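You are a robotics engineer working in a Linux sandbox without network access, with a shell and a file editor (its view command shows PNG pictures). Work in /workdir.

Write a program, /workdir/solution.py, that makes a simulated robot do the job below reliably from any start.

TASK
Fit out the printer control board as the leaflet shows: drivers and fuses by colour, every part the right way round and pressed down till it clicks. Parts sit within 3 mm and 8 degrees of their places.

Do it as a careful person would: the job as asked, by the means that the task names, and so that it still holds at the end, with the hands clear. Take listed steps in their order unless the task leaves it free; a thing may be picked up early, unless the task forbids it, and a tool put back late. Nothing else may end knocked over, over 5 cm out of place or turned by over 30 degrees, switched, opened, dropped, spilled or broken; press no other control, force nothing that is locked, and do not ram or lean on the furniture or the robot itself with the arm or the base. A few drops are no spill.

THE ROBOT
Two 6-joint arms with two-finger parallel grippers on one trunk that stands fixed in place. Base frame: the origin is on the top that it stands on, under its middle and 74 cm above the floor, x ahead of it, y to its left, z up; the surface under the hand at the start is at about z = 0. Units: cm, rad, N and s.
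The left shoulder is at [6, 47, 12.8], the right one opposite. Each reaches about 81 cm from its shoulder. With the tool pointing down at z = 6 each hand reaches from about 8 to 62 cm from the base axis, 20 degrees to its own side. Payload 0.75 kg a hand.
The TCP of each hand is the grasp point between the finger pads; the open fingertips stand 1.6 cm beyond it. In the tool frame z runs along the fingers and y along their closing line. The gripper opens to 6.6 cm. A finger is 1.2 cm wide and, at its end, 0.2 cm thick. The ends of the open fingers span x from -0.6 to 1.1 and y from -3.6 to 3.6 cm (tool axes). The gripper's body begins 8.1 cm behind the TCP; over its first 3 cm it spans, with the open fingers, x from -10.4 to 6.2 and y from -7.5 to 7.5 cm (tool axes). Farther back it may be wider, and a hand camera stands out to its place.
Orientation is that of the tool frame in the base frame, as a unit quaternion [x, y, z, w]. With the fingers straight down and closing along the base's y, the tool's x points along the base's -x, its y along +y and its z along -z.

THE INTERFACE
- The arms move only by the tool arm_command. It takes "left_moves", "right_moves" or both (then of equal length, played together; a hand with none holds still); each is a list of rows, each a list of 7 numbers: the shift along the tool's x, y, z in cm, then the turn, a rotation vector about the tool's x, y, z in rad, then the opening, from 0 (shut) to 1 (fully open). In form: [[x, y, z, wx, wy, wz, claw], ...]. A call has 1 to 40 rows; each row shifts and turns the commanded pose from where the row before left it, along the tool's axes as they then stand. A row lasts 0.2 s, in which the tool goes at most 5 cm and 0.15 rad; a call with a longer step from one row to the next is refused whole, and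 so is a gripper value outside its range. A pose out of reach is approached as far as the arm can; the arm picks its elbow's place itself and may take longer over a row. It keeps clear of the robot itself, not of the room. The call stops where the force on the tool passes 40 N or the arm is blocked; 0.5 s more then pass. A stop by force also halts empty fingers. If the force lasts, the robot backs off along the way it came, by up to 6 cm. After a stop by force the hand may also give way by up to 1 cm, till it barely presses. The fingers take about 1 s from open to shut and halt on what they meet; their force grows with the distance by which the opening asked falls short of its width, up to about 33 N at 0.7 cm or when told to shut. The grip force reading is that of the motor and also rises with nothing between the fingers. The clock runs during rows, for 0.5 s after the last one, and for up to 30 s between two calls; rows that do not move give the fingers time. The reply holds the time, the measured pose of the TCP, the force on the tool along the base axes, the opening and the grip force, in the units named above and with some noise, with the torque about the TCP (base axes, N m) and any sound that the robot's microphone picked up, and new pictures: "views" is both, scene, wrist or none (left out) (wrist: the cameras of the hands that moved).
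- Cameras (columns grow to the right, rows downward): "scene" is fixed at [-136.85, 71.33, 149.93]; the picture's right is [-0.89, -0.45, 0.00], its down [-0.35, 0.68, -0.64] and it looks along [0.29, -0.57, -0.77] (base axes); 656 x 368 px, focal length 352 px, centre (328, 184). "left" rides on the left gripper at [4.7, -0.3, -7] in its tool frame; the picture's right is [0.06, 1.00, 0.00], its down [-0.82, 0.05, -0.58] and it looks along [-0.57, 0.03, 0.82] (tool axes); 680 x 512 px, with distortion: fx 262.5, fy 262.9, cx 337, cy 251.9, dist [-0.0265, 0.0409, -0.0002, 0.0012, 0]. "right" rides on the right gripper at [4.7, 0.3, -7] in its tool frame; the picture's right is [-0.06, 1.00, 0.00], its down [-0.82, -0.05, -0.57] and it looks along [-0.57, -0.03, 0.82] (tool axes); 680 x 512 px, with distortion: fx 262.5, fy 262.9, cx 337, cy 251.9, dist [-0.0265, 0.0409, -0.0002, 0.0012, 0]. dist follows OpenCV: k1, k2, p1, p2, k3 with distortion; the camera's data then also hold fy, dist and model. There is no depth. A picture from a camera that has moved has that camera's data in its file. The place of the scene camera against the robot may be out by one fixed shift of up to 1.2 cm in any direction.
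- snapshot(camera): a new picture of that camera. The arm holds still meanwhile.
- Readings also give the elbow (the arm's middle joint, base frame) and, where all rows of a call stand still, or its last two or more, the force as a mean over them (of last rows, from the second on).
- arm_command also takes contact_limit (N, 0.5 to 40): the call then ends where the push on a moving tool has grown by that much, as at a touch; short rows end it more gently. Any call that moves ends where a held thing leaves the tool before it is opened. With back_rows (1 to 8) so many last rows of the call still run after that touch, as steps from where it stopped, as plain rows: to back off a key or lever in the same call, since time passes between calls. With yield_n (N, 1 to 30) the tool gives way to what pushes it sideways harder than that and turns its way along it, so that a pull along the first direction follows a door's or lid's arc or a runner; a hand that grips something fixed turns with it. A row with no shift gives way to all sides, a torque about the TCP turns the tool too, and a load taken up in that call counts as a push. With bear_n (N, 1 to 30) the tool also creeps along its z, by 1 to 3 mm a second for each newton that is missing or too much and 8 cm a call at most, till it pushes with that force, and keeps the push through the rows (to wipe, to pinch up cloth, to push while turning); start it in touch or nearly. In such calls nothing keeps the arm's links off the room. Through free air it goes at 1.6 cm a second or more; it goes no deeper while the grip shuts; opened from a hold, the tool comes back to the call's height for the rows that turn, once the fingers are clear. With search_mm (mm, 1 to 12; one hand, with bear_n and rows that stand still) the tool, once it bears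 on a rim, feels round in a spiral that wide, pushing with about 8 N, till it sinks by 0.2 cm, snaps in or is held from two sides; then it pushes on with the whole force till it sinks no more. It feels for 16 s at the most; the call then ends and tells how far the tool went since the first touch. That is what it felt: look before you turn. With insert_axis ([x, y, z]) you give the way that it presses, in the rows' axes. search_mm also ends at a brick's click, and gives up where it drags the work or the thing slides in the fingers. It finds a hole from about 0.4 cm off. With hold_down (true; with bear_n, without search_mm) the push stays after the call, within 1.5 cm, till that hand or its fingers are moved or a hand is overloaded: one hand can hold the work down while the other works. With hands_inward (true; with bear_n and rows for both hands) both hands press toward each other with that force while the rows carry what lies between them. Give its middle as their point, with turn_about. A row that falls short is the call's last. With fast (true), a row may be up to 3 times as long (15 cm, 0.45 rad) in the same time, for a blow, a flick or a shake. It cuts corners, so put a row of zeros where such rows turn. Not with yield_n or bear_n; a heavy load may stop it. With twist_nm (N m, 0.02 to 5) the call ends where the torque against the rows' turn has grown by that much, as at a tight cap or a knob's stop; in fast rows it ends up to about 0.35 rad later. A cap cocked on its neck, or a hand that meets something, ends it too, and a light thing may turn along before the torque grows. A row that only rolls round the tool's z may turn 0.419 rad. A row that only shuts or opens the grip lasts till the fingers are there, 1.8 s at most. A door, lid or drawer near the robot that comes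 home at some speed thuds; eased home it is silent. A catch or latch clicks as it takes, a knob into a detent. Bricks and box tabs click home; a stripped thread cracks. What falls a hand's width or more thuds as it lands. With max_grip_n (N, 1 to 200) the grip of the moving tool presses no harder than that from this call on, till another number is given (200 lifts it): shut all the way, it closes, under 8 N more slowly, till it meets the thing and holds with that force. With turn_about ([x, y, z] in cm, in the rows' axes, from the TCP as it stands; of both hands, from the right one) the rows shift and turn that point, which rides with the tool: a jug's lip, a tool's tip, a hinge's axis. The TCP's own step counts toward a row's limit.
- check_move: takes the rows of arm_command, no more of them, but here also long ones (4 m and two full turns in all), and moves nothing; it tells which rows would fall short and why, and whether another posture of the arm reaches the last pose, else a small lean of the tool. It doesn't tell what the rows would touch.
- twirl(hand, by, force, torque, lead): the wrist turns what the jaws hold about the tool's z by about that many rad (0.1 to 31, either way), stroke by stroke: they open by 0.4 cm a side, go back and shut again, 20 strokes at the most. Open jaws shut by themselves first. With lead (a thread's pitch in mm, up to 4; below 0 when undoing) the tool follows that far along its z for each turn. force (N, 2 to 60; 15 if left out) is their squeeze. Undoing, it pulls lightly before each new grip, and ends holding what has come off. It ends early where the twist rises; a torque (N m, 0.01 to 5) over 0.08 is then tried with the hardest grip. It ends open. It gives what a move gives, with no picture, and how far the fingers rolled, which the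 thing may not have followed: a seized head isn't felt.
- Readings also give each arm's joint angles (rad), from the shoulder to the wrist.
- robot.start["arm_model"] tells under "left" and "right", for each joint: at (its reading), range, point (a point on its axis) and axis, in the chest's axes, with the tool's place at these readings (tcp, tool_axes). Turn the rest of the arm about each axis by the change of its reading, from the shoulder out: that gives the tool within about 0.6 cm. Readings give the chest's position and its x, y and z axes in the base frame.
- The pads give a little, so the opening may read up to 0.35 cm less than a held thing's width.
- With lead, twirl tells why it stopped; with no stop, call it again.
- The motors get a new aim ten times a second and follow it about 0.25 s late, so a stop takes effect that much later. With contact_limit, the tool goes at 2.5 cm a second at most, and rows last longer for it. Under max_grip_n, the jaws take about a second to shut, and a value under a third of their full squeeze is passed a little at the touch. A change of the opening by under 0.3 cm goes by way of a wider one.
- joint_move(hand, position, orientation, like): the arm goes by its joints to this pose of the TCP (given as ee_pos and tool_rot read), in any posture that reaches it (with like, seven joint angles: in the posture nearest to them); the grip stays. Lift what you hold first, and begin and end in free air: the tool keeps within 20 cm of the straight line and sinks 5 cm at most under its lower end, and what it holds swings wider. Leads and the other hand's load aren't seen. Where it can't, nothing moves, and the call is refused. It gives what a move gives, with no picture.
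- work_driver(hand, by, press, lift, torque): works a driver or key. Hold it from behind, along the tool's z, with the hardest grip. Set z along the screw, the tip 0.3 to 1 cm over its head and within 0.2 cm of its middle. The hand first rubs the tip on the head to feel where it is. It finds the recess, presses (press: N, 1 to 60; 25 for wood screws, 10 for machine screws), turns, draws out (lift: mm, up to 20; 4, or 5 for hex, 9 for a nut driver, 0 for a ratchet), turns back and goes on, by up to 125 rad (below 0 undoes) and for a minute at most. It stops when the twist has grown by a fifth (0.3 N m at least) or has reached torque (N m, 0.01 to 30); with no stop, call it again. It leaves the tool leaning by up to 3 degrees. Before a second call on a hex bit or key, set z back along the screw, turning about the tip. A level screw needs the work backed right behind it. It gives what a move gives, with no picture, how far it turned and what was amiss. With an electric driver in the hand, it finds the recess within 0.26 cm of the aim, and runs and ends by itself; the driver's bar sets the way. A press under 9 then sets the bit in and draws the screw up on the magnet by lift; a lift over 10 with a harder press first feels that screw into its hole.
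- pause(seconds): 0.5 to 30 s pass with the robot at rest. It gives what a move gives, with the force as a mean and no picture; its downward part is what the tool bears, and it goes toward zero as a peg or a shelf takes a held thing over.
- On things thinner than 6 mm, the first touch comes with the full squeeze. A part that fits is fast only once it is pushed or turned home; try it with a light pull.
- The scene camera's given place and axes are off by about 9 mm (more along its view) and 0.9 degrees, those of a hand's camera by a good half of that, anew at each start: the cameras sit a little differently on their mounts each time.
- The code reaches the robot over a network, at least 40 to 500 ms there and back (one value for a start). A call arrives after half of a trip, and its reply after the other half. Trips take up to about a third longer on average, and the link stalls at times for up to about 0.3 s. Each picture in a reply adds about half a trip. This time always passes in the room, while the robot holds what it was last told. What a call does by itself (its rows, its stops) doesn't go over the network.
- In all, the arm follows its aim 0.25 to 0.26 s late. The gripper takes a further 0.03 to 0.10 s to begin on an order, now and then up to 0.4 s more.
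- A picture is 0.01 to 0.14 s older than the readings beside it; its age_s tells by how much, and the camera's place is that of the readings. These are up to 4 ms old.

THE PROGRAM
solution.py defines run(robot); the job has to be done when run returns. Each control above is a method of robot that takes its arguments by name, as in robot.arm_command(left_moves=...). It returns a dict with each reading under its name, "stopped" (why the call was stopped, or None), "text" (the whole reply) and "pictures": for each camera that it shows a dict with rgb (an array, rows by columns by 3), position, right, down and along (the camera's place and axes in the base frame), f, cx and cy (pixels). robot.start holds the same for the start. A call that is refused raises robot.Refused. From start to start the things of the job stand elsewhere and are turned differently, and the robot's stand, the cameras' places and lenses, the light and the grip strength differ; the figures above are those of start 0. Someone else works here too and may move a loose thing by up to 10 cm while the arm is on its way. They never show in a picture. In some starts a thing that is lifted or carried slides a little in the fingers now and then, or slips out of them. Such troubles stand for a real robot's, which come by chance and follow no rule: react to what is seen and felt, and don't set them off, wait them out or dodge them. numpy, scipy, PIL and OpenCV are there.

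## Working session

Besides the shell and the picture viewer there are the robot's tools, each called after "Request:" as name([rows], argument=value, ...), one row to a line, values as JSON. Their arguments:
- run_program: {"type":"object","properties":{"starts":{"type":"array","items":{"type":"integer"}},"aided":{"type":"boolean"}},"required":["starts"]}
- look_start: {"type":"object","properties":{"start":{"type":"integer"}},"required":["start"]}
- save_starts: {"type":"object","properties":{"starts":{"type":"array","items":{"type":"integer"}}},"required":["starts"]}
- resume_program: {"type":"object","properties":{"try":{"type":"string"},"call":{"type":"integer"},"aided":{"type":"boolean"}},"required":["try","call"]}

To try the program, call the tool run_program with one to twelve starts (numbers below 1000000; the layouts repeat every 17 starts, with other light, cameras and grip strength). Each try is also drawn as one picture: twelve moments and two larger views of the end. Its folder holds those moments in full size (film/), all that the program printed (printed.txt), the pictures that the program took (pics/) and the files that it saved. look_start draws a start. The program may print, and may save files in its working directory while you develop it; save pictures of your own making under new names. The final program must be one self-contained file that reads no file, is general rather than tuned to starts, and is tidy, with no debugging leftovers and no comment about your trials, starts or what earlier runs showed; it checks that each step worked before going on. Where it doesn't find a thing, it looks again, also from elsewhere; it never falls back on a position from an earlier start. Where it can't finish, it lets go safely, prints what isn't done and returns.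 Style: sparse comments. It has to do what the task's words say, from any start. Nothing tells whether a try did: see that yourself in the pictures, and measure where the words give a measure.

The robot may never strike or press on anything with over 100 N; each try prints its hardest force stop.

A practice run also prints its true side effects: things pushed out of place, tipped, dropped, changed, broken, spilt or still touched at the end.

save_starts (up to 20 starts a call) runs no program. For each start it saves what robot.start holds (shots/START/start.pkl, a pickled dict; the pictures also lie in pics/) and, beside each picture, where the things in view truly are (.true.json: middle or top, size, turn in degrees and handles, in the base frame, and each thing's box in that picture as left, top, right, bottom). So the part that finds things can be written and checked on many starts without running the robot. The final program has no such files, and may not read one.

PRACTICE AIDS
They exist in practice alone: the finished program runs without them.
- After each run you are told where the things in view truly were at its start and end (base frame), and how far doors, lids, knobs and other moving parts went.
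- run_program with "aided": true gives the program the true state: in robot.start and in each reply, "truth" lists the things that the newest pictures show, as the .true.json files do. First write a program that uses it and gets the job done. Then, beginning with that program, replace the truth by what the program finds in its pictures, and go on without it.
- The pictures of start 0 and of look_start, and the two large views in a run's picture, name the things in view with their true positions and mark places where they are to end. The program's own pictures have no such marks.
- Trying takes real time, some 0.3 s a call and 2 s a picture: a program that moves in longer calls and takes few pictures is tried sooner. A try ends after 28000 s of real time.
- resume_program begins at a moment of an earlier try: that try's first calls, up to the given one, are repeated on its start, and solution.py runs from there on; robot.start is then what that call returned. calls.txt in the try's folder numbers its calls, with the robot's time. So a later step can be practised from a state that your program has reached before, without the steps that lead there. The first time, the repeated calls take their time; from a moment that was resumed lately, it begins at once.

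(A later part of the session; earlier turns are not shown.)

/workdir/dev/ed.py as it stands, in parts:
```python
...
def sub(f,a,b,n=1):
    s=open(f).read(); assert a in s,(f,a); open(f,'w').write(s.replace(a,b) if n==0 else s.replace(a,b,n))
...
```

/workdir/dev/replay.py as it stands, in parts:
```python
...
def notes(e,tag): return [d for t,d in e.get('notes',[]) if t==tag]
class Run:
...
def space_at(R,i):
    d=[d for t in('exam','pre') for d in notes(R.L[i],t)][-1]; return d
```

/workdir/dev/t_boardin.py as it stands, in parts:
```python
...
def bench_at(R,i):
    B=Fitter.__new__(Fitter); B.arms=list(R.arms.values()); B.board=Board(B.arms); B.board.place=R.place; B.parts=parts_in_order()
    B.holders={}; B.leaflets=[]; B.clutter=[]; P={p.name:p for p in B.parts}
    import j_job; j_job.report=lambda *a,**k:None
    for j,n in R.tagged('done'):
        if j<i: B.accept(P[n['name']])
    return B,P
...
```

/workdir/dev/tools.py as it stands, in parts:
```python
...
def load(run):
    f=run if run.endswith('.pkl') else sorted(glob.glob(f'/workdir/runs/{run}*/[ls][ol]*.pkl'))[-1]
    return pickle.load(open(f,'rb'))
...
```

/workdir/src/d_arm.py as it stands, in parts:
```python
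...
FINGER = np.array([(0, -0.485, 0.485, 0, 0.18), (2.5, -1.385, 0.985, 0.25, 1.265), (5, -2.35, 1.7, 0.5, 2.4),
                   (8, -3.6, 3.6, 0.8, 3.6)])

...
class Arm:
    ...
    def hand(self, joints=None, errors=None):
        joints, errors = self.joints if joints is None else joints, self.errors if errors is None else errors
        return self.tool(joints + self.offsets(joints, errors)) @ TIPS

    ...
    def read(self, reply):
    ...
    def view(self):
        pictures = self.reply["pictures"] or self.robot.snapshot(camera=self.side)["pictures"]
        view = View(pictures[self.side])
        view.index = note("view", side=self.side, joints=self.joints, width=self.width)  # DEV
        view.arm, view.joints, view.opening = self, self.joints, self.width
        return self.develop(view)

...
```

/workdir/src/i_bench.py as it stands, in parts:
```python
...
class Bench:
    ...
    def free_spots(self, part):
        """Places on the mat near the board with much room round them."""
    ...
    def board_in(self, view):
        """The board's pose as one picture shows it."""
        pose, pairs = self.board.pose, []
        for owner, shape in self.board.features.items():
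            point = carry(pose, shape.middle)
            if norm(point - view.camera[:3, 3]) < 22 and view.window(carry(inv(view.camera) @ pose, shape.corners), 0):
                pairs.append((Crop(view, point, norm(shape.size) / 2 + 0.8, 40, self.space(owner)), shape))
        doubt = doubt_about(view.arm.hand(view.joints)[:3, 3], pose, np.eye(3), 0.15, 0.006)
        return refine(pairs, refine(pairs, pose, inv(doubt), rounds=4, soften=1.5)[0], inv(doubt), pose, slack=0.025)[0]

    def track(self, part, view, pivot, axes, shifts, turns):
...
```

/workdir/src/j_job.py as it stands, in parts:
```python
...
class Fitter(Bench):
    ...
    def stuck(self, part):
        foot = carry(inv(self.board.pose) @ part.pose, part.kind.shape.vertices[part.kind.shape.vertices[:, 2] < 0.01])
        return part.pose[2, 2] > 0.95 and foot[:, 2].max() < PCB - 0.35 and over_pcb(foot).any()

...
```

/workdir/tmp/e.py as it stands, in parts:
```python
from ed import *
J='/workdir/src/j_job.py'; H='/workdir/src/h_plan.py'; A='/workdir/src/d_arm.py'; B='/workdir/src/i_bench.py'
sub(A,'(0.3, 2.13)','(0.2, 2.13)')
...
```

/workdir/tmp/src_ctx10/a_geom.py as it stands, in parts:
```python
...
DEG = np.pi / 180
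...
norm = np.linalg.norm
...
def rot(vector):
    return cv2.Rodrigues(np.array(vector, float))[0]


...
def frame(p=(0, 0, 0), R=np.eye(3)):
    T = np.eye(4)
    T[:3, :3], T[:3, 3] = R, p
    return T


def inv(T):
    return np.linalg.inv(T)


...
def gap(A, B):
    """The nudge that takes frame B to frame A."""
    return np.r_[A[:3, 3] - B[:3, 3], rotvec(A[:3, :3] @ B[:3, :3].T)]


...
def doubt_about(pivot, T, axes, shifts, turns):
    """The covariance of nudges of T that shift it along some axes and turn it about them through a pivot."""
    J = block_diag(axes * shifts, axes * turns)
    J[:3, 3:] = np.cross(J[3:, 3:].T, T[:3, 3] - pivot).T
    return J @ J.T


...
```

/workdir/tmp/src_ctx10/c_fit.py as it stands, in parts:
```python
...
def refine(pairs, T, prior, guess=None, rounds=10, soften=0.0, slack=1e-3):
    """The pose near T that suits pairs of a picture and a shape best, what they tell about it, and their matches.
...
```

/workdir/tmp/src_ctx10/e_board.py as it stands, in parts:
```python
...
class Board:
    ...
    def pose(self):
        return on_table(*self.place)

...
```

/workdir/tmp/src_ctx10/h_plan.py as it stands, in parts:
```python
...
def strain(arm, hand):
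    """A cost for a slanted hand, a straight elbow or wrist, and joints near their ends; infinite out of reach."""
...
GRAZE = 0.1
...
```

View /workdir/tmp/v.png

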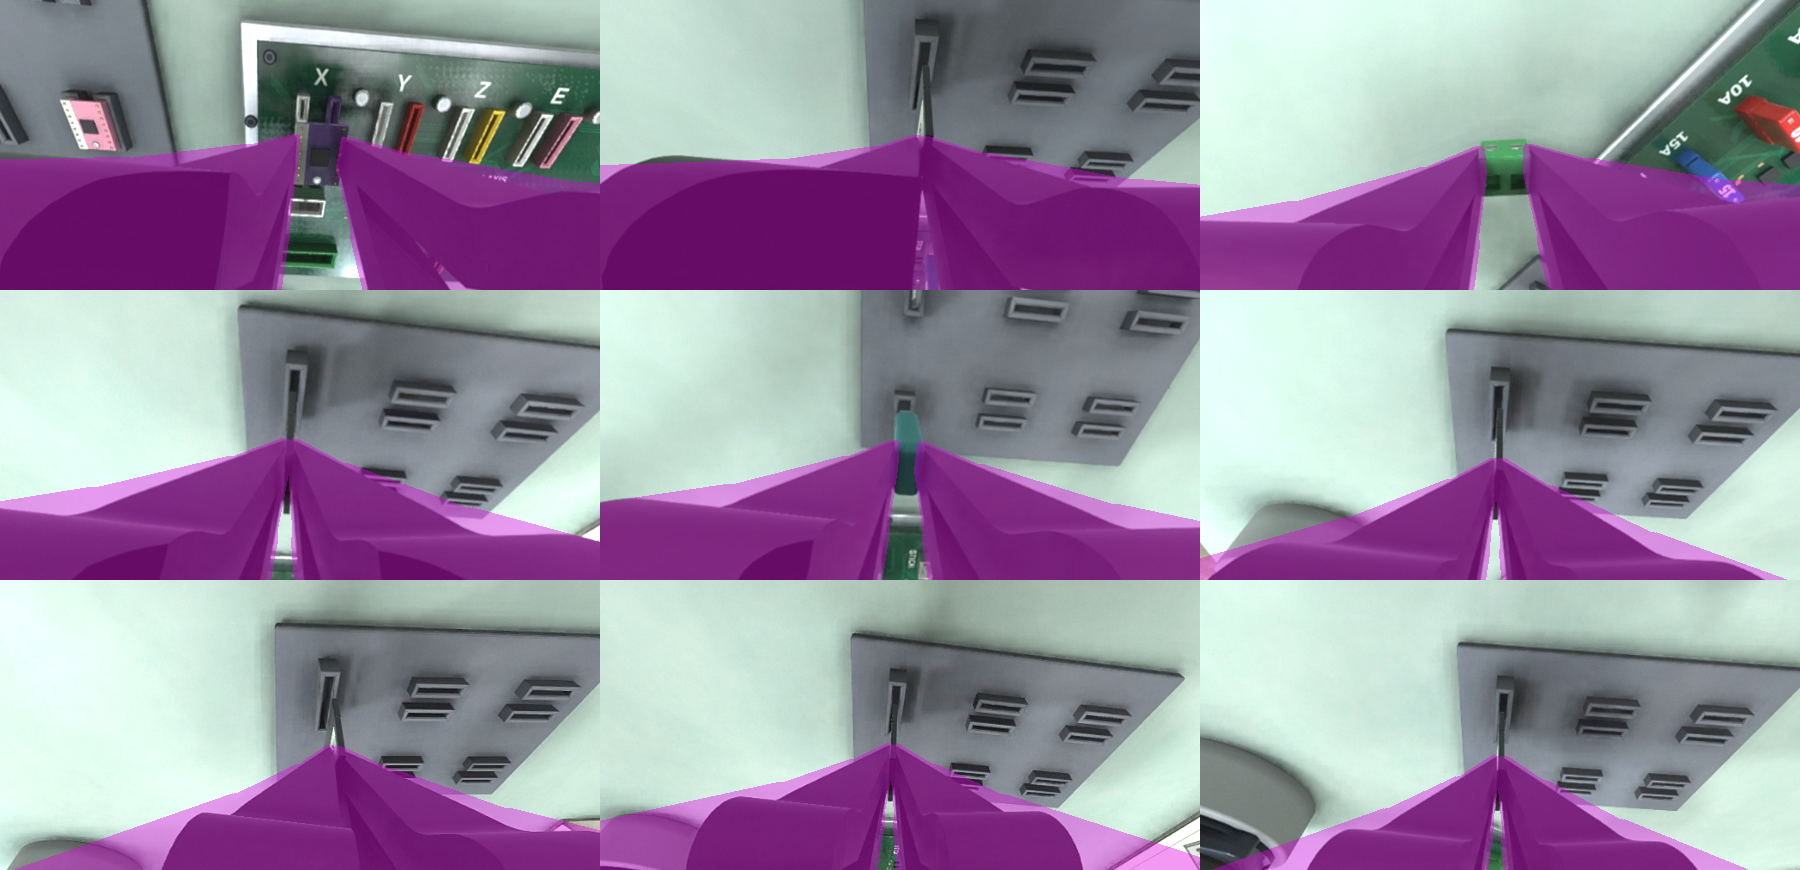

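```bash
cd /workdir && cat > tmp/e1.py <<'E'
from ed import *
sub('/workdir/src/d_arm.py','(8, -3.6, 3.6, 0.8, 3.6)','(8, -3.6, 3.0, 0.8, 3.6)')
sub('/workdir/src/i_bench.py','''        doubt = doubt_about(view.arm.hand(view.joints)[:3, 3], pose, np.eye(3), 0.15, 0.006)
        return refine(pairs, refine(pairs, pose, inv(doubt), rounds=4, soften=1.5)[0], inv(doubt), pose, slack=0.025)[0]
''','''        hand = view.arm.hand(view.joints)
        prior = inv(doubt_about(hand[:3, 3], pose, np.eye(3), 0.15, 0.006))
        found = refine(pairs, refine(pairs, pose, prior, rounds=4, soften=1.5)[0], prior, pose, slack=0.025)[0]
        return found if norm(gap(inv(found) @ hand, inv(pose) @ hand)[:3]) < 0.5 else pose
''')
E
./py tmp/e1.py; cat > tmp/q4.py <<'E'
from replay import *
import sys
L=load('/workdir/runs/%s/slim.pkl'%sys.argv[1]); side=sys.argv[4]
for i in range(int(sys.argv[2]),int(sys.argv[3])):
    e=L[i]; t=[(t['centre'],t['tilt'],t['yaw']) for t in e.get('truth') or [] if sys.argv[5] in t['name']]
    print(i,e['call'],e[side+'_ee_pos'],e[side+'_width'],e.get('stopped'),e.get('heard'),t)
E
./py tmp/q4.py 033_start55 539 556 left card; cat src/g_scene.py
```

```text
539 arm_command [29.17, -10.1, 7.11] 0.1 None None [([28.7, -10.3, 5.7], 1, -90.0)]
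540 arm_command [29.46, -10.47, 5.72] 0.1 None None [([29.0, -10.7, 4.3], 2, -89.0)]
541 arm_command [29.6, -10.63, 5.32] 0.1 None None [([29.2, -10.8, 3.9], 2, -89.0)]
542 arm_command [29.6, -10.55, 5.22] 0.1 None None [([29.2, -10.7, 3.8], 2, -90.0)]
543 arm_command [29.57, -10.45, 5.09] 0.1 None None [([29.1, -10.7, 3.6], 2, -90.0)]
544 arm_command [29.67, -10.64, 4.54] 0.1 None None [([29.2, -10.9, 3.1], 2, -90.0)]
545 arm_command [29.65, -10.57, 4.43] 0.1 None None [([29.2, -10.8, 3.0], 2, -89.0)]
546 arm_command [29.62, -10.54, 4.43] 0.1 None None [([29.1, -10.8, 3.0], 2, -90.0)]
547 arm_command [29.64, -10.52, 4.44] 0.1 None None [([29.1, -10.8, 3.0], 2, -90.0)]
548 arm_command [29.62, -10.42, 6.57] 0.1 None None [([29.2, -10.6, 5.1], 2, -90.0)]
549 arm_command [29.63, -10.39, 6.58] 0.1 None None [([29.2, -10.6, 5.1], 2, -90.0)]
550 arm_command [29.62, -10.37, 6.56] 0.78 None None [([30.4, -11.6, 2.2], 65, -91.0)]
551 arm_command [29.59, -10.19, 8.81] 0.78 None None [([30.4, -11.6, 2.2], 65, -91.0)]
552 arm_command [26.66, 36.12, 21.27] 6.57 None None [([30.4, -11.6, 2.2], 65, -91.0)]
553 arm_command [26.61, 36.16, 21.24] 6.57 None None [([30.4, -11.6, 2.2], 65, -91.0)]
554 arm_command [26.57, 36.22, 21.25] 6.57 None None [([30.4, -11.6, 2.2], 65, -91.0)]
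555 arm_command [26.48, 36.27, 21.21] 6.57 None None [([30.4, -11.6, 2.2], 65, -91.0)]
from f_space import *

# ---------------------------------------------------------------- recognising a part

SPAN = 1.3
SUPPORTS = np.array([0, 0.65, PCB, PCB + 0.7])
YAWS = np.arange(0, 360, 20) * DEG
UPS = sorted((np.array(up) / norm(up) for up in itertools.product((0, 1, -1), repeat=3) if any(up)), key=np.count_nonzero)


def surprise(difference, tint=0):
    """How unlikely a difference of colours is; `tint` gives more weight to what is not one of brightness."""
    squares = (1 + tint) * (difference ** 2).sum(-1) - tint * difference.sum(-1) ** 2 / 3
    return np.log1p(np.minimum(squares, 3000) / 120)


class Crop(View):
    """The piece of a picture round a point, with the colour and the depth of what is known to lie there."""

    def __init__(self, view, point, radius, resolution, space):
        spot = carry(inv(view.camera), point)
        pixels = view.focal[0] / max(spot[2], 1)
        scale, half = min(1, resolution / pixels), int(min(radius * pixels * norm(view.rays(view.project(spot))), 250))
        corner = view.project(spot).astype(int) - half
        rgb, clear = (view.patch(image, *corner, *corner + 2 * half) for image in (view.rgb, view.clear))
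        self.width = self.height = max(int(2 * half * scale), 1)
        scale, size = self.width / (2 * half), (self.width, self.height)
        self.rgb, self.clear = (cv2.resize(image, size, interpolation=cv2.INTER_AREA) for image in (rgb, clear))
        self.focal, self.centre = view.focal * scale, (view.centre - corner + 0.5) * scale - 0.5
        self.camera, self.blur, self.pixels = view.camera, max(view.blur * scale, 0.55), pixels * scale
        rays = self.rays((np.indices((56, 56))[::-1].reshape(2, -1).T + 0.5) * self.width / 56 - 0.5)
        self.known, depth = (each.reshape(56, 56) for each in space.cast(self.camera[:3, 3], rays @ self.camera[:3, :3].T))
        self.depth = cv2.resize(np.where(self.known == "mat", np.inf, depth), size, interpolation=cv2.INTER_NEAREST_EXACT)


class Patch(Crop):
    """A crop that tells how much better a part's colours explain each pixel than the known things do."""

    def __init__(self, view, kind, point, resolution, space):
        super().__init__(view, point, norm(kind.shape.size) / 2 + SPAN, resolution, space)
        size, self.tint = self.clear.shape, kind.tint
        self.strange = surprise(self.rgb + 255)
        for colour in np.unique(self.known):
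            mask = (self.known == colour).astype(np.uint8)
            inner, outer = (cv2.resize(each, size) > 0 for each in (mask, grow(mask, 2)))
            miss = self.miss("steel" if colour == "mirror" else colour) + 0.8
            if colour in ("mat", "tray", "lacquer") and self.clear[inner].any():
                ground = nearest_shade(np.median(self.rgb[inner & (self.clear > 0)], 0)[None, None], COLOURS[colour])[0, 0]
                light = np.clip(self.rgb @ ground / (ground @ ground), 0.62, 1.15)
                miss = surprise(self.rgb - light[..., None] * ground, self.tint)
            self.strange[outer] = np.minimum(self.strange, miss)[outer]
        self.gains = {colour: self.clear * (self.strange - 0.3 - self.miss(colour)) for colour in set(kind.shape.colours)}
        self.gains["mirror"] = 0 * self.strange
        own = kind.telling if kind.colour == "black" else [kind.colour]
        likely = np.maximum(np.max([self.gains[colour] for colour in own], 0) - 0.5, 0)
        self.agreeing = {colour: self.miss(colour) < np.clip(self.strange - 0.6, 0.7, 1.6) for colour in kind.telling}
        self.likely = cv2.morphologyEx(likely, cv2.MORPH_OPEN, np.ones((2 * int(0.5 + self.blur) + 1,) * 2))
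        self.foreign, self.halo = 1 - np.minimum(likely / 1.5, 1), 0.5 if kind.colour == "black" else 0.9

    def miss(self, colour):
        return surprise(self.rgb - nearest_shade(self.rgb, COLOURS[colour]), self.tint)

    def scores(self, shape, T, places):
        """How well a shape's colours fit, turned as in T, with its middle at each of some places."""
        T = inv(self.camera) @ T
        middle, pixels = self.project(carry(T, shape.middle)), self.project(carry(T, shape.corners))
        window = np.r_[pixels.min(0), pixels.max(0) + 2].astype(int)
        groups, total = shape.group[shape.draw(self, T, window, 2)], 0 * self.strange
        for colour, gain in self.gains.items():
            mask = np.array([0] + [c == colour != "mirror" for c in shape.colours], np.float32)[groups]
            if mask.sum() > 12:
                mask = cv2.resize(mask, None, fx=0.5, fy=0.5, interpolation=cv2.INTER_AREA)
                total = total + cv2.filter2D(gain, -1, mask, anchor=np.rint(middle - window[:2]).astype(int).tolist(),
                                             borderType=cv2.BORDER_CONSTANT)
        return map_coordinates(total, self.project(carry(inv(self.camera), places)).T[::-1], order=1) * self.worth(T)

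    def worth(self, T):
        """The area that a pixel stands for."""
        return T[2, 3] ** 3 / norm(T[:3, 3]) / self.focal.prod()


def merit(match):
    """For a drawn part: how much better it explains its pixels than the known things do, its area, how much of its
    telling colours shows, how much of them should, and how rough the match is."""
    (x0, y0, x1, y1), view, colours = match.window, match.view, np.array(match.shape.colours)
    near, cover = (match.pixels[0] + y0, match.pixels[1] + x0), match.cover[match.pixels][:, 1:]
    allowed = nearest_shade(match.paints[None], [COLOURS[colour] for colour in colours])[0]
    miss = surprise(match.residual + cover @ (match.paints - allowed), view.tint)
    # Metal mirrors any colour, so it only has to stand out from what lies behind it.
    backdrops = [match.behind[match.pixels], *match.paints[(colours != "metal") & (cover.max(0) > 0.9)]]
    contrast = np.min([surprise(view.rgb[near] - backdrop) for backdrop in backdrops], 0)
    glint = np.maximum(view.strange[near], contrast) + 0.7 * np.minimum(contrast, 1.5) - 1.9
    metal = np.clip(4 * cover @ (colours == "metal") - 0.5, 0, 1)
    plain = np.minimum(cover @ np.where(colours == "mirror", 0.45, 3), 1) * (1 - metal)
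    beyond = np.ones_like(view.clear)
    beyond[y0:y1, x0:x1] = match.cover[..., 0] > 0.9
    beside = beyond & (cv2.distanceTransform(beyond, cv2.DIST_L2, 3) < view.halo * view.pixels)
    score = plain @ (view.strange[near] - miss) + metal @ glint - (view.likely * beside).sum()
    agreeing = np.concatenate([mask[near][cover @ (colours == colour) > 0.85] for colour, mask in view.agreeing.items()])
    return np.array([score, cover.sum(), agreeing.sum(), agreeing.size, plain @ miss]) * view.worth(match.T)


def judge(patches, kind, T, matches=None):
    matches = matches or [Match(patch, kind.shape, inv(patch.camera) @ T) for patch in patches]
    score, area, agreeing, telling, rough = sum((merit(match) for match in matches if match.seen > 0.2), np.zeros(5))
    return SimpleNamespace(kind=kind, pose=T, middle=carry(T, kind.shape.middle), score=score / len(patches),
                           fit=score / (area + 0.5), agreement=agreeing / (telling + 0.1), rough=rough / (area + 0.1))


def resting(shape, T):
    """The pose flat on the nearest support that T stands for, or None if T is clearly tilted."""
    up = max(UPS[:6], key=lambda up: T[2, :3] @ up)
    if T[2, :3] @ up < np.cos(8 * DEG):
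        return None
    R = rot(np.cross(T[:3, :3] @ up, Z)) @ T[:3, :3]
    T = frame(carry(T, shape.middle) - R @ shape.middle, R)
    drops = np.array([0, 0.6, 0.78, PCB]) - carry(T, shape.corners)[:, 2].min()
    return raised(T, min(drops, key=abs) * (abs(drops).min() < 0.25))


def lying(up, yaw):
    """The turn that brings a direction of a part to the top."""
    return rot(yaw * Z) @ rot(np.arccos(up[2]) * X) @ rot(np.arctan2(*up[:2]) * Z)


def guesses(patches, kind, point, turns):
    """For each turn the best pose on a coarse grid round a point, the likeliest first."""
    shape, steps, options = kind.shape, np.arange(-SPAN, SPAN, 0.12), []
    grid = np.array(list(itertools.product(point[0] + steps, point[1] + steps, SUPPORTS)))
    for R in turns:
        places = grid - ((shape.vertices - shape.middle) @ R[2]).min() * Z
        scores = sum(patch.scores(shape, frame(point - R @ shape.middle, R), places) for patch in patches)
        options.append((scores.max() * (1 if abs(R[2]).max() > 0.99 else 0.93),
                        frame(places[scores.argmax()] - R @ shape.middle, R)))
    return [T for _, T in sorted(options, key=lambda option: -option[0])]


def distinct(kind, poses, count):
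    kept = []
    for T in poses:
        if len(kept) < count and all(kind.turn_between(T, other) > 0.6 for other in kept):
            kept.append(T)
    return kept


def adjust(patches, kind, T, doubt, guess=None, **options):
    T, _, matches = refine([(patch, kind.shape) for patch in patches], T, inv(doubt), guess, **options)
    return judge(patches, kind, T, matches)


def recognise(views, kind, point, space, close, slots, hints=()):
    """The pose near a point in which a part explains some pictures best."""
    def fitted(T, shifts=(0.4, 0.4, 0.25), turns=0.3, rounds=7):
        doubt = doubt_about(carry(T, kind.shape.middle), T, np.eye(3), shifts, turns)
        return adjust(patches, kind, T, doubt, rounds=rounds, slack=0.08 if close else 0.15)

    def expected(found):
        return any(kind.turn_between(found.pose, T) < 0.25 and norm((found.pose - T)[:3, 3]) < 0.6 for T in slots)

    def worth(found):
        lowest = carry(found.pose, kind.shape.vertices)[:, 2].min()
        odd = 0.04 * (resting(kind.shape, found.pose) is None) + 0.5 * max(-0.25 - lowest, lowest - 3, 0)
        return found.score - odd * abs(found.score) + 0.7 * expected(found)

    def ranked(found):
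        return sorted(found, key=worth, reverse=True)

    patches = [Patch(view, kind, point, 11, space) for view in views]
    turns = [lying(up, yaw) for up in UPS[:26 if close else 18 if kind.name == "radio" else 6] for yaw in YAWS
             if len(kind.turns) == 1 or (*up[:2], yaw < 3) > (0, 0, False)]
    starts = distinct(kind, guesses(patches, kind, point, turns), 8 if close else 3)
    found = ranked([*map(fitted, starts), *(fitted(T, turns=0.05) for T in (*slots, *hints))])
    if not close:
        return found[0]
    others = ranked(judge(patches, kind, found[0].pose @ turn) for turn in kind.lookalikes)
    found = ranked([*found, *map(fitted, distinct(kind, [each.pose for each in others], 7))])
    patches = [Patch(view, kind, found[0].middle, 40, space) for view in views]
    found = ranked(fitted(T, rounds=10) for T in distinct(kind, [each.pose for each in found], 3))
    found = ranked([*found, *(fitted(found[0].pose @ frame(R=rot(turn * Z))) for turn in (0, np.pi))])
    flat = resting(kind.shape, found[0].pose)
    best = found[0] if flat is None else fitted(flat, (0.4, 0.4, 0.06), (0.008, 0.008, 0.2))
    rivals = [worth(each) for each in found if kind.turn_between(each.pose, best.pose) > 0.4]
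    best.lead = worth(found[0]) - max(rivals, default=0)
    best.belief = min(best.fit / kind.good_fit, 1.5) + best.agreement + 0.5 * min(best.lead, 1) + 0.8 * expected(best)
    return best


# ---------------------------------------------------------------- the table from above

CELL = 0.25
GRID = np.dstack(np.meshgrid(np.arange(-6, 64, CELL), np.arange(-58, 42, CELL)))


def cell_of(points):
    return (points[..., :2] - GRID[0, 0]) / CELL


def tinted(rgb, red, blue, dark, light):
    tint = np.log((rgb[..., ::2] + 1) / (rgb[..., 1:2] + 1))
    return (abs(tint - (red, blue)) < 0.065).all(2) & (dark < rgb[..., 1]) & (rgb[..., 1] < light)


class Chart:
    """Pictures laid over each other at some height, the nearer ones counting more."""

    def __init__(self, views, height):
        self.layers = []
        for view in views:
            points = carry(inv(view.camera), np.dstack([GRID, np.zeros(GRID.shape[:2]) + height]))
            pixels = view.project(points).astype(np.float32)
            weight = cv2.remap(view.clear, pixels, None, cv2.INTER_NEAREST) * (points[..., 2] > 1)
            self.layers.append((cv2.remap(smooth(view.rgb, 0.7), pixels, None, cv2.INTER_LINEAR),
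                                (weight * (view.camera[2, 3] / norm(points, axis=2)) ** 4).astype(np.float32)))
        self.weight = sum(weight for _, weight in self.layers)

    def share(self, test, *values):
        return sum(test(rgb, *values) * weight for rgb, weight in self.layers) / (self.weight + 0.01)

    def holders(self):
        """The poses of the grey trays that show in full, by their number."""
        grey = (smooth(self.share(tinted, -0.04, 0.08, 30, 140), 1) > 0.45).astype(np.uint8)
        found, light = {}, self.share(lambda rgb: np.minimum(rgb[..., 1], 110))
        for contour in cv2.findContours(grey, cv2.RETR_EXTERNAL, cv2.CHAIN_APPROX_NONE)[0]:
            middle, size, angle = cv2.minAreaRect(contour)
            if abs(min(size) * CELL - 10.8) < 1.5 and abs(max(size) * CELL - 15.6) < 1.5:
                def misses(x):
                    local = (GRID[0, 0] + contour[:, 0] * CELL - x[:2]) @ rot(x[2] * Z)[:2, :2]
                    return (abs(local) - x[3:] / 2).max(1)

                yaw = ((angle + 90 * (size[0] > size[1])) % 180 - 180) * DEG
                x = least_squares(misses, [*GRID[0, 0] + np.multiply(middle, CELL), yaw, 10.8, 15.6], loss="cauchy", f_scale=0.15).x
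                poses = [(number, on_table(*x[:2], x[2] + turn)) for number in (0, 1) for turn in (0, np.pi)]
                found.update([min(poses, key=lambda pose: light[footprint(HOLDERS[pose[0]].placed(pose[1])[1:], 0)].mean())])
        return found

    def leaflets(self):
        """Boxes for the white sheets that lean back behind the work."""
        white = smooth(self.share(tinted, 0, 0, 110, 400), 1) > 0.5
        count, labels = cv2.connectedComponents((white & (GRID[..., 0] > 40)).astype(np.uint8))
        boxes = []
        for mask in (labels == label for label in range(1, count)):
            if mask.sum() * CELL ** 2 > 30:
                front = GRID[mask.any(1), mask[mask.any(1)].argmax(1)]
                slope, offset = siegelslopes(front[:, 0], front[:, 1])
                ends = front[abs(front[:, 0] - slope * front[:, 1] - offset) < 0.8, 1] * np.hypot(1, slope)
                T = on_table(offset, 0, -np.arctan(slope)) @ frame(R=rot(27 * DEG * Y))
                boxes.append((T, (0, ends.min() - 0.5, 0), (14, ends.max() + 0.5, 31), "mirror"))
        return boxes

    def clutter(self, known):
        """Boxes for whatever else lies on the mat."""
        other = (self.share(tinted, -0.133, -0.064, 70, 215) < 0.35) & (self.weight > 0.05) & ~footprint(known, 1)
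        other = cv2.morphologyEx(other.astype(np.uint8), cv2.MORPH_OPEN, np.ones((3, 3), np.uint8))
        rectangles = map(cv2.minAreaRect, cv2.findContours(other, cv2.RETR_EXTERNAL, cv2.CHAIN_APPROX_SIMPLE)[0])
        return [(on_table(*GRID[0, 0] + np.multiply(middle, CELL), angle * DEG), (-w * CELL / 2, -d * CELL / 2, 0),
                 (w * CELL / 2, d * CELL / 2, 2.6), "mat") for middle, (w, d), angle in rectangles if w * d * CELL ** 2 < 200]

    def spots(self, colour, known, allowed):
        """The middles of small patches of a colour that no known thing accounts for, the clearest first."""
        if colour == "black":
            share = self.share(tinted, 0, -0.03, 75, 400) + self.share(lambda rgb: rgb.max(2) < 55)
        else:
            share = self.share(likeness, colour)
        twins = ("mirror", "white", "grey", "black") if colour == "black" else (colour,)
        share = share * ~footprint([box for box in known if box[3] in twins and box[2][2] > 1], 0.25)
        strength = smooth(share, 0.5 / CELL) - 1.4 * smooth(share, 1.5 / CELL)
        peaks = (strength == grow(strength, 4)) & (strength > 0.025) & allowed
        return [np.r_[spot, 1.3] for spot in GRID[peaks][np.argsort(-strength[peaks])]]


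def footprint(boxes, margin):
    mask = np.zeros(GRID.shape[:2], np.uint8)
    for T, lo, hi, _ in boxes:
        corners = cell_of(carry(T, lo + CORNERS * np.subtract(hi, lo)))
        cv2.fillConvexPoly(mask, cv2.convexHull(np.rint(corners).astype(np.int32)), 1)
    return grow(mask, int(margin / CELL)) > 0


def best_views(views, point, count):
    """The nearest pictures that show what lies round a point."""
    def shows(view):
        points = carry(inv(view.camera), point + 1.8 * (CORNERS - 0.5))
        return points[:, 2].min() > 3 and map_coordinates(view.clear, view.project(points).T[::-1], order=0).all()

    return sorted(filter(shows, views), key=lambda view: norm(view.camera[:3, 3] - point))[:count]
```

```bash
cd /workdir && cat src/f_space.py src/h_plan.py
```

```text
from e_board import *

# ---------------------------------------------------------------- free space and ways through it

# Balls (x, y, z, radius) that cover the gripper's rail, camera, bracket and wrist.
BODY = np.array([(x, y, -9.2, 0.8) for x in (-2.1, 1.4) for y in np.linspace(-7.3, 7.3, 9)]
                + [(x, y, z, 0.8) for x, z in ((3.5, -9), (5, -8.5), (5.7, -9.6)) for y in (-0.9, 0.9)]
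                + [(x, y, z, 1.2) for x, z in ((-5, -10.3), (-7.3, -10.5), (-9.4, -11), (-10.7, -13), (-11, -15.5))
                   for y in (-2.6, 0, 2.6)]
                + [(0, y, -11.5, 2.2) for y in (-6, 6)] + [(0, 0, z, 5.2) for z in (-15, -19, -23)])


@functools.lru_cache
def hand_balls(width):
    rings = np.vstack([finger(width, side, (0, 0.4, 0.9, 1.5, 2.2, 3, 4, 5.2, 6.8)) for side in (-1, 1)])
    points = np.linspace(rings[:, :2], rings[:, 2:], 4).reshape(-1, 3)
    return np.vstack([np.c_[points, -0.05 * points[:, 2]], BODY])


def hand_boxes(hand, width):
    return [(hand, ball[:3] - 0.9 * ball[3] - 0.8, ball[:3] + 0.9 * ball[3] + 0.8, "black") for ball in hand_balls(width)]


class Space:
    """Obstacles as boxes, each a frame with its least and most corner and its colour."""

    def __init__(self, boxes):
        frames, lo, hi, self.colours = map(np.array, zip(*boxes))
        self.axes, self.halves = frames[:, :3, :3], (hi - lo) / 2
        self.middles = frames[:, :3, 3] + np.einsum("kij,kj->ki", self.axes, (lo + hi) / 2)

    def cast(self, origin, rays):
        """For each ray, the colour that it meets first and after how many of its lengths."""
        ahead, spokes = rays.mean(0) / norm(rays.mean(0)), self.middles - origin
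        spread = np.arccos(np.min(rays @ ahead / norm(rays, axis=1)) - 1e-9)
        aside = norm(np.cross(spokes, ahead), axis=1) * np.cos(spread) - spokes @ ahead * np.sin(spread)
        near = aside < norm(self.halves, axis=1)
        start, way = -spokes[near, None] @ self.axes[near], rays @ self.axes[near] + 1e-9
        middle, half = -start / way, abs(self.halves[near, None] / way)
        enter, leave = np.maximum.reduce((middle - half).T).T, np.minimum.reduce((middle + half).T).T
        lengths = np.where((0 < enter) & (enter < leave), enter, np.inf)
        return self.colours[near][lengths.argmin(0)], lengths.min(0)

    def distances(self, points, which=slice(None)):
        beyond = abs((points - self.middles[which, None]) @ self.axes[which]) - self.halves[which, None]
        return norm(np.maximum(beyond, 0), axis=2) + np.minimum(beyond.max(2), 0)

    def room(self, T, balls, enough=3.0):
        """How far balls that ride with a frame stay from the nearest obstacle."""
        points = carry(T, balls[:, :3])
        extent = (abs(self.axes) @ self.halves[..., None])[..., 0] + enough
        near = (abs(points - self.middles[:, None]) < extent[:, None] + balls[:, 3:]).all(2)
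        boxes, used = near.any(1), near.any(0)
        return (self.distances(points[used], boxes) - balls[used, 3]).min(initial=enough)


def lifted(arm, joints, height, righting):
    """Joint readings that bring a hand up to a height, upright by a share, and in as far as it must come."""
    hand = arm.hand(joints)
    inward = (np.array([24, 22 * arm.sign, 0]) - hand[:3, 3]) * (1, 1, 0)
    for pull in 0.35 * righting + np.arange(0, 0.6, 0.03):
        shift = pull * inward + max(height - hand[2, 3], 0) * Z
        found = arm.reach(nudge(hand, np.r_[shift, righting * np.cross(Z, hand[:3, 2])]))
        if found is not None and abs(found - joints).max() < 2:
            return found
    return joints - 0.02 * max(height - hand[2, 3], 0) * np.eye(6)[1]


def route(arm, goal, space, opening):
    """The lowest way to the goal that keeps the hand and its load well clear."""
    balls = np.vstack([hand_balls(arm.width), hand_balls(opening), np.c_[arm.load, np.zeros(len(arm.load))]])
    ends = [arm.hand(joints) for joints in (arm.joints, goal)]
    rooms, tips = np.array([space.room(end, balls) for end in ends]), np.array(ends)[:, :3, 3]
    best = (-np.inf, [])
    for height, righting in ((0, 0), (5, 0), (8, 0), (11, 0), (10, 0.4), (14, 0.7), (19, 1)):
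        path = arm.sweep([arm.joints, *(lifted(arm, joints, height, righting) for joints in (arm.joints, goal)), goal])
        hands = [arm.hand(q) for a, b in zip([arm.joints] + path, path) for q in ((a + b) / 2, b)]
        spare = min(space.room(hand, balls) - min(2, *(rooms - 0.3 + 0.2 * norm(tips - hand[:3, 3], axis=1)))
                    for hand in hands)
        best = max(best, (spare, path), key=lambda option: option[0])
        if spare >= 0:
            break
    return best[1]
from g_scene import *

# ---------------------------------------------------------------- choosing a grasp


@functools.lru_cache
def grasps(kind):
    """Ways to hold a part, in families of one width and direction: (width, hands in the part's frame, costs)."""
    shape, families = kind.shape, []
    for axis in (0, 1):
        across, width = 1 - axis, float(shape.size[axis])
        outer = shape.boxes[shape.boxes[:, 1, axis] > shape.hi[axis] - 0.05]
        face = np.zeros((3600, 3))
        face[:, [across, 2]] = (np.indices((60, 60)).reshape(2, -1).T + 0.5) / 60
        face = (shape.lo + face * shape.size) * (1 - np.eye(3)[axis])
        inside = (outer[:, None, 0] < face) & (face < outer[:, None, 1])
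        face = face[inside[..., [across, 2]].all(2).any(0)]
        for sign, tilt in itertools.product((1, -1), np.arange(-180, 180, 7.5) * DEG):
            closing = sign * np.eye(3)[axis]
            along = rot(tilt * closing) @ -Z
            R = np.c_[np.cross(closing, along), closing, along]
            x, _, z = (face @ R).T
            tips = np.array([(x.mean() + side, 0, z.min() + depth) for side in (0, -0.25, 0.25, -0.5, 0.5)
                             for depth in (0.2, 0.27, 0.34, 0.42, 0.5, 0.6, 0.7, 0.8, 0.9, 1.05, 1.2, 1.5)])
            back, aside = tips[:, 2:] - z, x - tips[:, :1]
            touch = (back > 0) & (aside > -0.485 - 0.36 * back) & (aside < 0.485 + 0.2 * back)
            area = touch.sum(1) * shape.size[across] * shape.size[2] / 3600
            off_axis = abs(touch @ face[:, across]) / (touch.sum(1) + 1)
            costs = 1 / np.sqrt(np.minimum(area, 1.2) + 1e-3) + 1.5 * off_axis + 0.15 * back.max(1)
            costs += 2 * np.maximum(back.min(1) - 0.25, 0) + 0.3 * abs(tips[:, 0] - x.mean())
            order = [k for k in np.argsort(costs) if area[k] > 0.03]
            if order:
                families.append((width, np.array([frame(R @ tips[k], R) for k in order]), costs[order]))
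    return families


def strain(arm, hand):
    """A cost for a slanted hand, a straight elbow or wrist, and joints near their ends; infinite out of reach."""
    slant = np.arccos(max(-1, min(-hand[2, 2], 1))) / DEG
    joints = arm.reach(hand, 0.05) if slant < 62 else None
    if joints is None or arm.reach(raised(hand, 3), 0.02) is None:
        return np.inf
    straightness = np.exp((LIMITS[:, 0] - joints) / 0.25) @ (0, 0, 2, 0, 0.4, 0)
    return (slant / 42) ** 2 + straightness + 0.5 * np.exp(-abs(joints[:, None] - LIMITS) / 0.2).sum()


def roomy(space, hands, width):
    """For some hands close to each other, whether there is room for them, shut on a part."""
    balls = hand_balls(width)
    if space.room(hands[0], balls) < -1.5:
        return np.zeros(len(hands), bool)
    tips = (balls[balls[:, 2] > -0.5, :3] @ hands[:, :3, :3].mT + hands[:, None, :3, 3]).reshape(-1, 3)
    near = space.distances(tips[:1])[:, 0] < 5
    return space.distances(tips, near).min(0, initial=1).reshape(len(hands), -1).min(1) > 0.06


def squeeze(space, hand, width):
    """A cost for how tight it is where the open hand comes straight down, and the opening that suits best."""
    options = [(np.inf, width)]
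    for play in (0.55, 0.35, 0.2):
        balls, room = hand_balls(width + 2 * play), 0.4
        for height in (0, 0.5, 1.2, 2.4):
            room = min(room, space.room(raised(hand, height), balls, 0.4))
            if room < 0.03:
                break
        else:
            options.append((0.1 / (room + 0.05) + 0.12 / play, width + 2 * play))
            if room > 0.39:
                break
    return min(options)


# A part on the table is planned for as if this much higher, since the fingertips may graze the mat.
GRAZE = 0.1
NO_PLAN = SimpleNamespace(cost=np.inf)
COST = operator.attrgetter("cost")


def plan_moves(arms, kind, start, goals, space, failed=()):
    """For each goal, the cheapest arm and grasp that take a part there; grasps like those that failed cost more."""
    usable, plans = [], []
    for width, hands, costs in grasps(kind):
        if (start @ hands[0])[2, 2] < -0.45 and (fits := roomy(space, start @ hands, width)).any():
            costs = costs[fits] + sum(np.exp(-norm(gap(hands[0], grasp)[3:]) / 0.5) for grasp in failed)
            usable += [(arm, width, hands[fits], first + costs, {})
                       for arm in arms if (first := strain(arm, start @ hands[fits][0])) < np.inf]
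    for goal in goals:
        best = NO_PLAN
        seconds = [strain(arm, goal @ hands[0]) for arm, _, hands, *_ in usable]
        for second, (arm, width, hands, costs, taking) in sorted(zip(seconds, usable), key=lambda each: each[0] + each[1][3][0]):
            for k in np.flatnonzero(roomy(space, goal @ hands, width))[:16] if second + costs[0] + 0.9 < best.cost else ():
                if k not in taking and second + costs[k] + 0.9 < best.cost:
                    taking[k] = squeeze(space, start @ hands[k], width)
                if k in taking and (cost := second + costs[k] + taking[k][0]) + 0.45 < best.cost:
                    leaving, loose = squeeze(space, goal @ hands[k], width)
                    if cost + leaving < best.cost and strain(arm, start @ hands[k]) + strain(arm, goal @ hands[k]) < np.inf:
                        best = SimpleNamespace(cost=cost + leaving, arm=arm, grasp=hands[k], width=width,
                                               wide=taking[k][1], loose=loose, goal=goal)
        plans.append(best)
    return plans


def stopovers(kind, spots):
    """Poses in which a part rests on the table, each with a cost for how easily it would tip."""
    for up in UPS[:6]:
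        heights = kind.shape.vertices @ up
        slender = np.ptp(heights) / sorted(np.ptp(kind.shape.vertices[heights < heights.min() + 0.16], axis=0) + 0.01)[1]
        if slender < 3.5:
            for spot, R in itertools.product(spots, [lying(up, yaw) for yaw in YAWS]):
                yield 0.3 * slender, frame(spot + (np.ptp(heights) / 2 + GRAZE) * Z - R @ kind.shape.middle, R)


def plan_stopover(arms, kind, start, seats, space, spots, failed):
    """The move to the pose on the table from which, even if it lands askew, a part gets best to its seat."""
    costs, poses = zip(*stopovers(kind, spots))
    onward = np.min([list(map(COST, plan_moves(arms, kind, seat, poses, space))) for seat in seats], 0)
    askew = grey_dilation(np.minimum(onward, 30).reshape(-1, len(YAWS)), (1, 3), mode="wrap").ravel()
    plans = plan_moves(arms, kind, start, poses, space, failed)
    costs = [0.5 * plan.cost + cost + 9 * (norm(gap(pose, start)) < 0.7) for plan, cost, pose in zip(plans, costs, poses)]
    best = np.argmin(costs + np.minimum(onward, 30) + 0.1 * askew)
    return plans[best], onward[best]


# ---------------------------------------------------------------- freeing a part that is stuck

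BACK = frame(-8 * Z)


def plan_pull(arms, kind, start, holder, pose, boxes, failed):
    """A grasp on a part in a holder, with the pose in which the other, shut hand keeps the holder from tipping up."""
    def leverage(spot):
        return min((holder.hi[k] + sign * spot[k]) / max(holder.hi[k] + sign * point[k], 0.1) for k in (0, 1) for sign in (1, -1))

    def possible(hand):
        in_reach = strain(helper, hand) + strain(helper, hand @ BACK) < np.inf and helper.reach(hand @ BACK)[0] < 1.4
        return in_reach and space.room(raised(hand, 0.4), hand_balls(0)) > 0.15

    arm, helper = sorted(arms, key=lambda arm: norm(arm.shoulder - start[:3, 3]))
    point, space, steps = (inv(pose) @ start)[:3, 3], Space(boxes), np.arange(-7, 7.1)
    away = np.arctan2(*(start[:3, 3] - helper.shoulder)[1::-1])
    turns = [facing(away + yaw * DEG, lean * DEG) @ rot(roll * DEG * Z)
             for lean in (-45, -35) for yaw in (0, -25, 25) for roll in range(0, 360, 45)]
    spots = [np.array([x, y, 0.6]) for x in steps for y in steps if abs(x) < holder.hi[0] - 1 and norm((x, y) - point[:2]) > 3]
    for spot in sorted(spots, key=leverage, reverse=True)[:25]:
        hands = filter(possible, (frame(carry(pose, spot), R) for R in turns))
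        for hand in sorted(hands, key=lambda hand: (carry(hand, BODY[:, :3]) @ rot(away * Z)[:, 0]).max())[:1]:
            taken = Space(boxes + hand_boxes(raised(hand, 0.5), 0) + hand_boxes(raised(hand, 1.5), 0))
            plan = plan_moves([arm], kind, start, [raised(start, 1)], taken, failed)[0]
            if plan.cost < 9:
                plan.helper, plan.holding = helper, hand
                return plan
    return NO_PLAN


def over_pcb(points):
    return (abs(points[..., :2]) < PLATE.boxes[1, 1, :2] + 0.1).all(-1)


def way_off(outline, fingers, space):
    """The cost and the steps of the way that slides points of a part and of the fingers off the PCB."""
    pivot, step = outline.mean(0) * (1, 1, 0), 0.125
    cells = np.dstack(np.meshgrid(np.arange(-14, 14, step), np.arange(-10, 10, step), 0, indexing="ij")) + pivot % step
    points, yaws = np.vstack([outline, fingers]) - pivot, np.arange(-5, 6) * 15 * DEG
    rooms = {z: space.distances(cells.reshape(-1, 3) + z * Z).min(0).reshape(cells.shape[:2]) for z in set(points[:, 2].round(2))}
    tolls, free = [], []
    for turned in (points @ rot(-yaw * Z) for yaw in yaws):
        room = np.min([np.roll(rooms[z], -np.rint(point[:2] / step).astype(int), (0, 1))
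                       for point, z in zip(turned, points[:, 2].round(2))], 0)
        tolls.append(step * (1 + (0.25 / np.maximum(room + 0.05, 0.02)) ** 2))
        free.append(~np.any([over_pcb(cells + point) for point in turned[:len(outline)]], 0))
    (columns, rows), tolls = cells.shape[:2], np.ravel(tolls)
    lengths = {1: 1, rows: 1, rows - 1: 1.4, rows + 1: 1.4, rows * columns: 2}
    graph = diags([(tolls[k:] + tolls[:-k]) / 2 * length for k, length in lengths.items()], list(lengths), format="csr")
    costs, onward, _ = dijkstra(graph, False, np.flatnonzero(free), True, min_only=True)
    nodes = [len(yaws) // 2 * rows * columns + norm(cells - pivot, axis=2).argmin()]
    while onward[nodes[-1]] >= 0:
        nodes.append(onward[nodes[-1]])
    return costs[nodes[0]], [frame(cells[i, j], rot(yaws[k] * Z)) @ frame(-pivot)
                             for k, i, j in zip(*np.unravel_index(nodes, np.shape(free)))]


def plan_slide(arms, kind, start, board, space, fittings, failed):
    """The arm, the upright grasp on a part's top and the hand's way that bring the part off the board."""
    shape, best = kind.shape, NO_PLAN
    top = shape.boxes[shape.boxes[:, 1, 2] > shape.hi[2] - 0.45]
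    lo, hi = top[:, 0].min(0), top[:, 1].max(0)
    corners = carry(inv(board) @ start, ring(*shape.middle[:2], *shape.size[:2], 0)) * (1, 1, 0) + (PCB + 0.05) * Z
    outline = np.linspace(corners, np.roll(corners, 1, 0), 6, endpoint=False).reshape(-1, 3)
    lowest = max(lo[2], PCB - start[2, 3]) + 0.1
    for axis, height in itertools.product((0, 1), {max(min(lowest + up, hi[2] - 0.3), lowest) for up in (0, 0.25, 0.65)}):
        width, closing = float(hi[axis] - lo[axis]), np.eye(3)[axis]
        hands = [frame((*(lo + hi)[:2] / 2, height), np.c_[np.cross(Z, sign * closing), sign * closing, -Z]) for sign in (1, -1)]
        if squeeze(space, start @ hands[0], width)[0] == np.inf:
            continue
        fingers = carry(inv(board) @ start @ hands[0], hand_balls(width)[:, :3])
        toll, steps = way_off(outline, fingers[fingers[:, 2] < 3], fittings)
        for arm, hand in itertools.product(arms, hands):
            way = [board @ step @ inv(board) @ start @ hand for step in steps]
            sideways = sum(abs((b - a)[:3, 3] @ a[:3, 0]) for a, b in zip(way, way[1:])) / (0.125 * len(way))
            taking, wide = squeeze(space, way[0], width)
            cost = 0.15 * toll + taking + 2 * sideways + 0.6 / (hi[2] - height) + max(strain(arm, each) for each in way)
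            cost += sum(norm(gap(hand, grasp)) < 0.2 for grasp in failed) * 1.5
            best = min(best, SimpleNamespace(cost=cost, arm=arm, grasp=hand, width=width, wide=wide, loose=wide, way=way), key=COST)
    return best
```

```bash
cd /workdir && cat > tmp/q5.py <<'E'
from t_boardin import *
R=Run('/workdir/runs/033_start55/slim.pkl'); B,P=bench_at(R,548); n=notes(R.L[547],'pressed')[0]; part=P['card']; part.held=n['held']; d=space_at(R,532)
B.boxes=lambda *x:d['boxes']; arm=R.arms['left']; arm.read(R.L[548]); part.pose=arm.hand()@part.held; print(B.free_spots(part),B.stuck(part))
for spot in B.free_spots(part):
    s=[]
    for yaw in np.arange(-180, 180, 30) * DEG:
        Rm = rot(yaw * Z) @ part.pose[:3, :3]
        goal = frame(spot + (GRAZE - (part.kind.shape.vertices @ Rm[2]).min()) * Z, Rm); s.append(strain(arm,goal@inv(part.held)))
    print(np.array(s))
E
./py tmp/q5.py
```

```text
[array([39.8,  0. ,  0. ]), array([17.8,  0. ,  0. ]), array([47.,  7.,  0.])] False
[inf inf inf inf inf 0.7 0.5 0.5 0.5 0.6 1.5 inf]
[1.2 inf 0.6 0.4 0.4 0.4 0.4 0.4 0.4 0.4 0.4 0.7]
[inf inf inf inf inf 0.8 0.5 0.4 0.4 0.5 0.8 inf]
```

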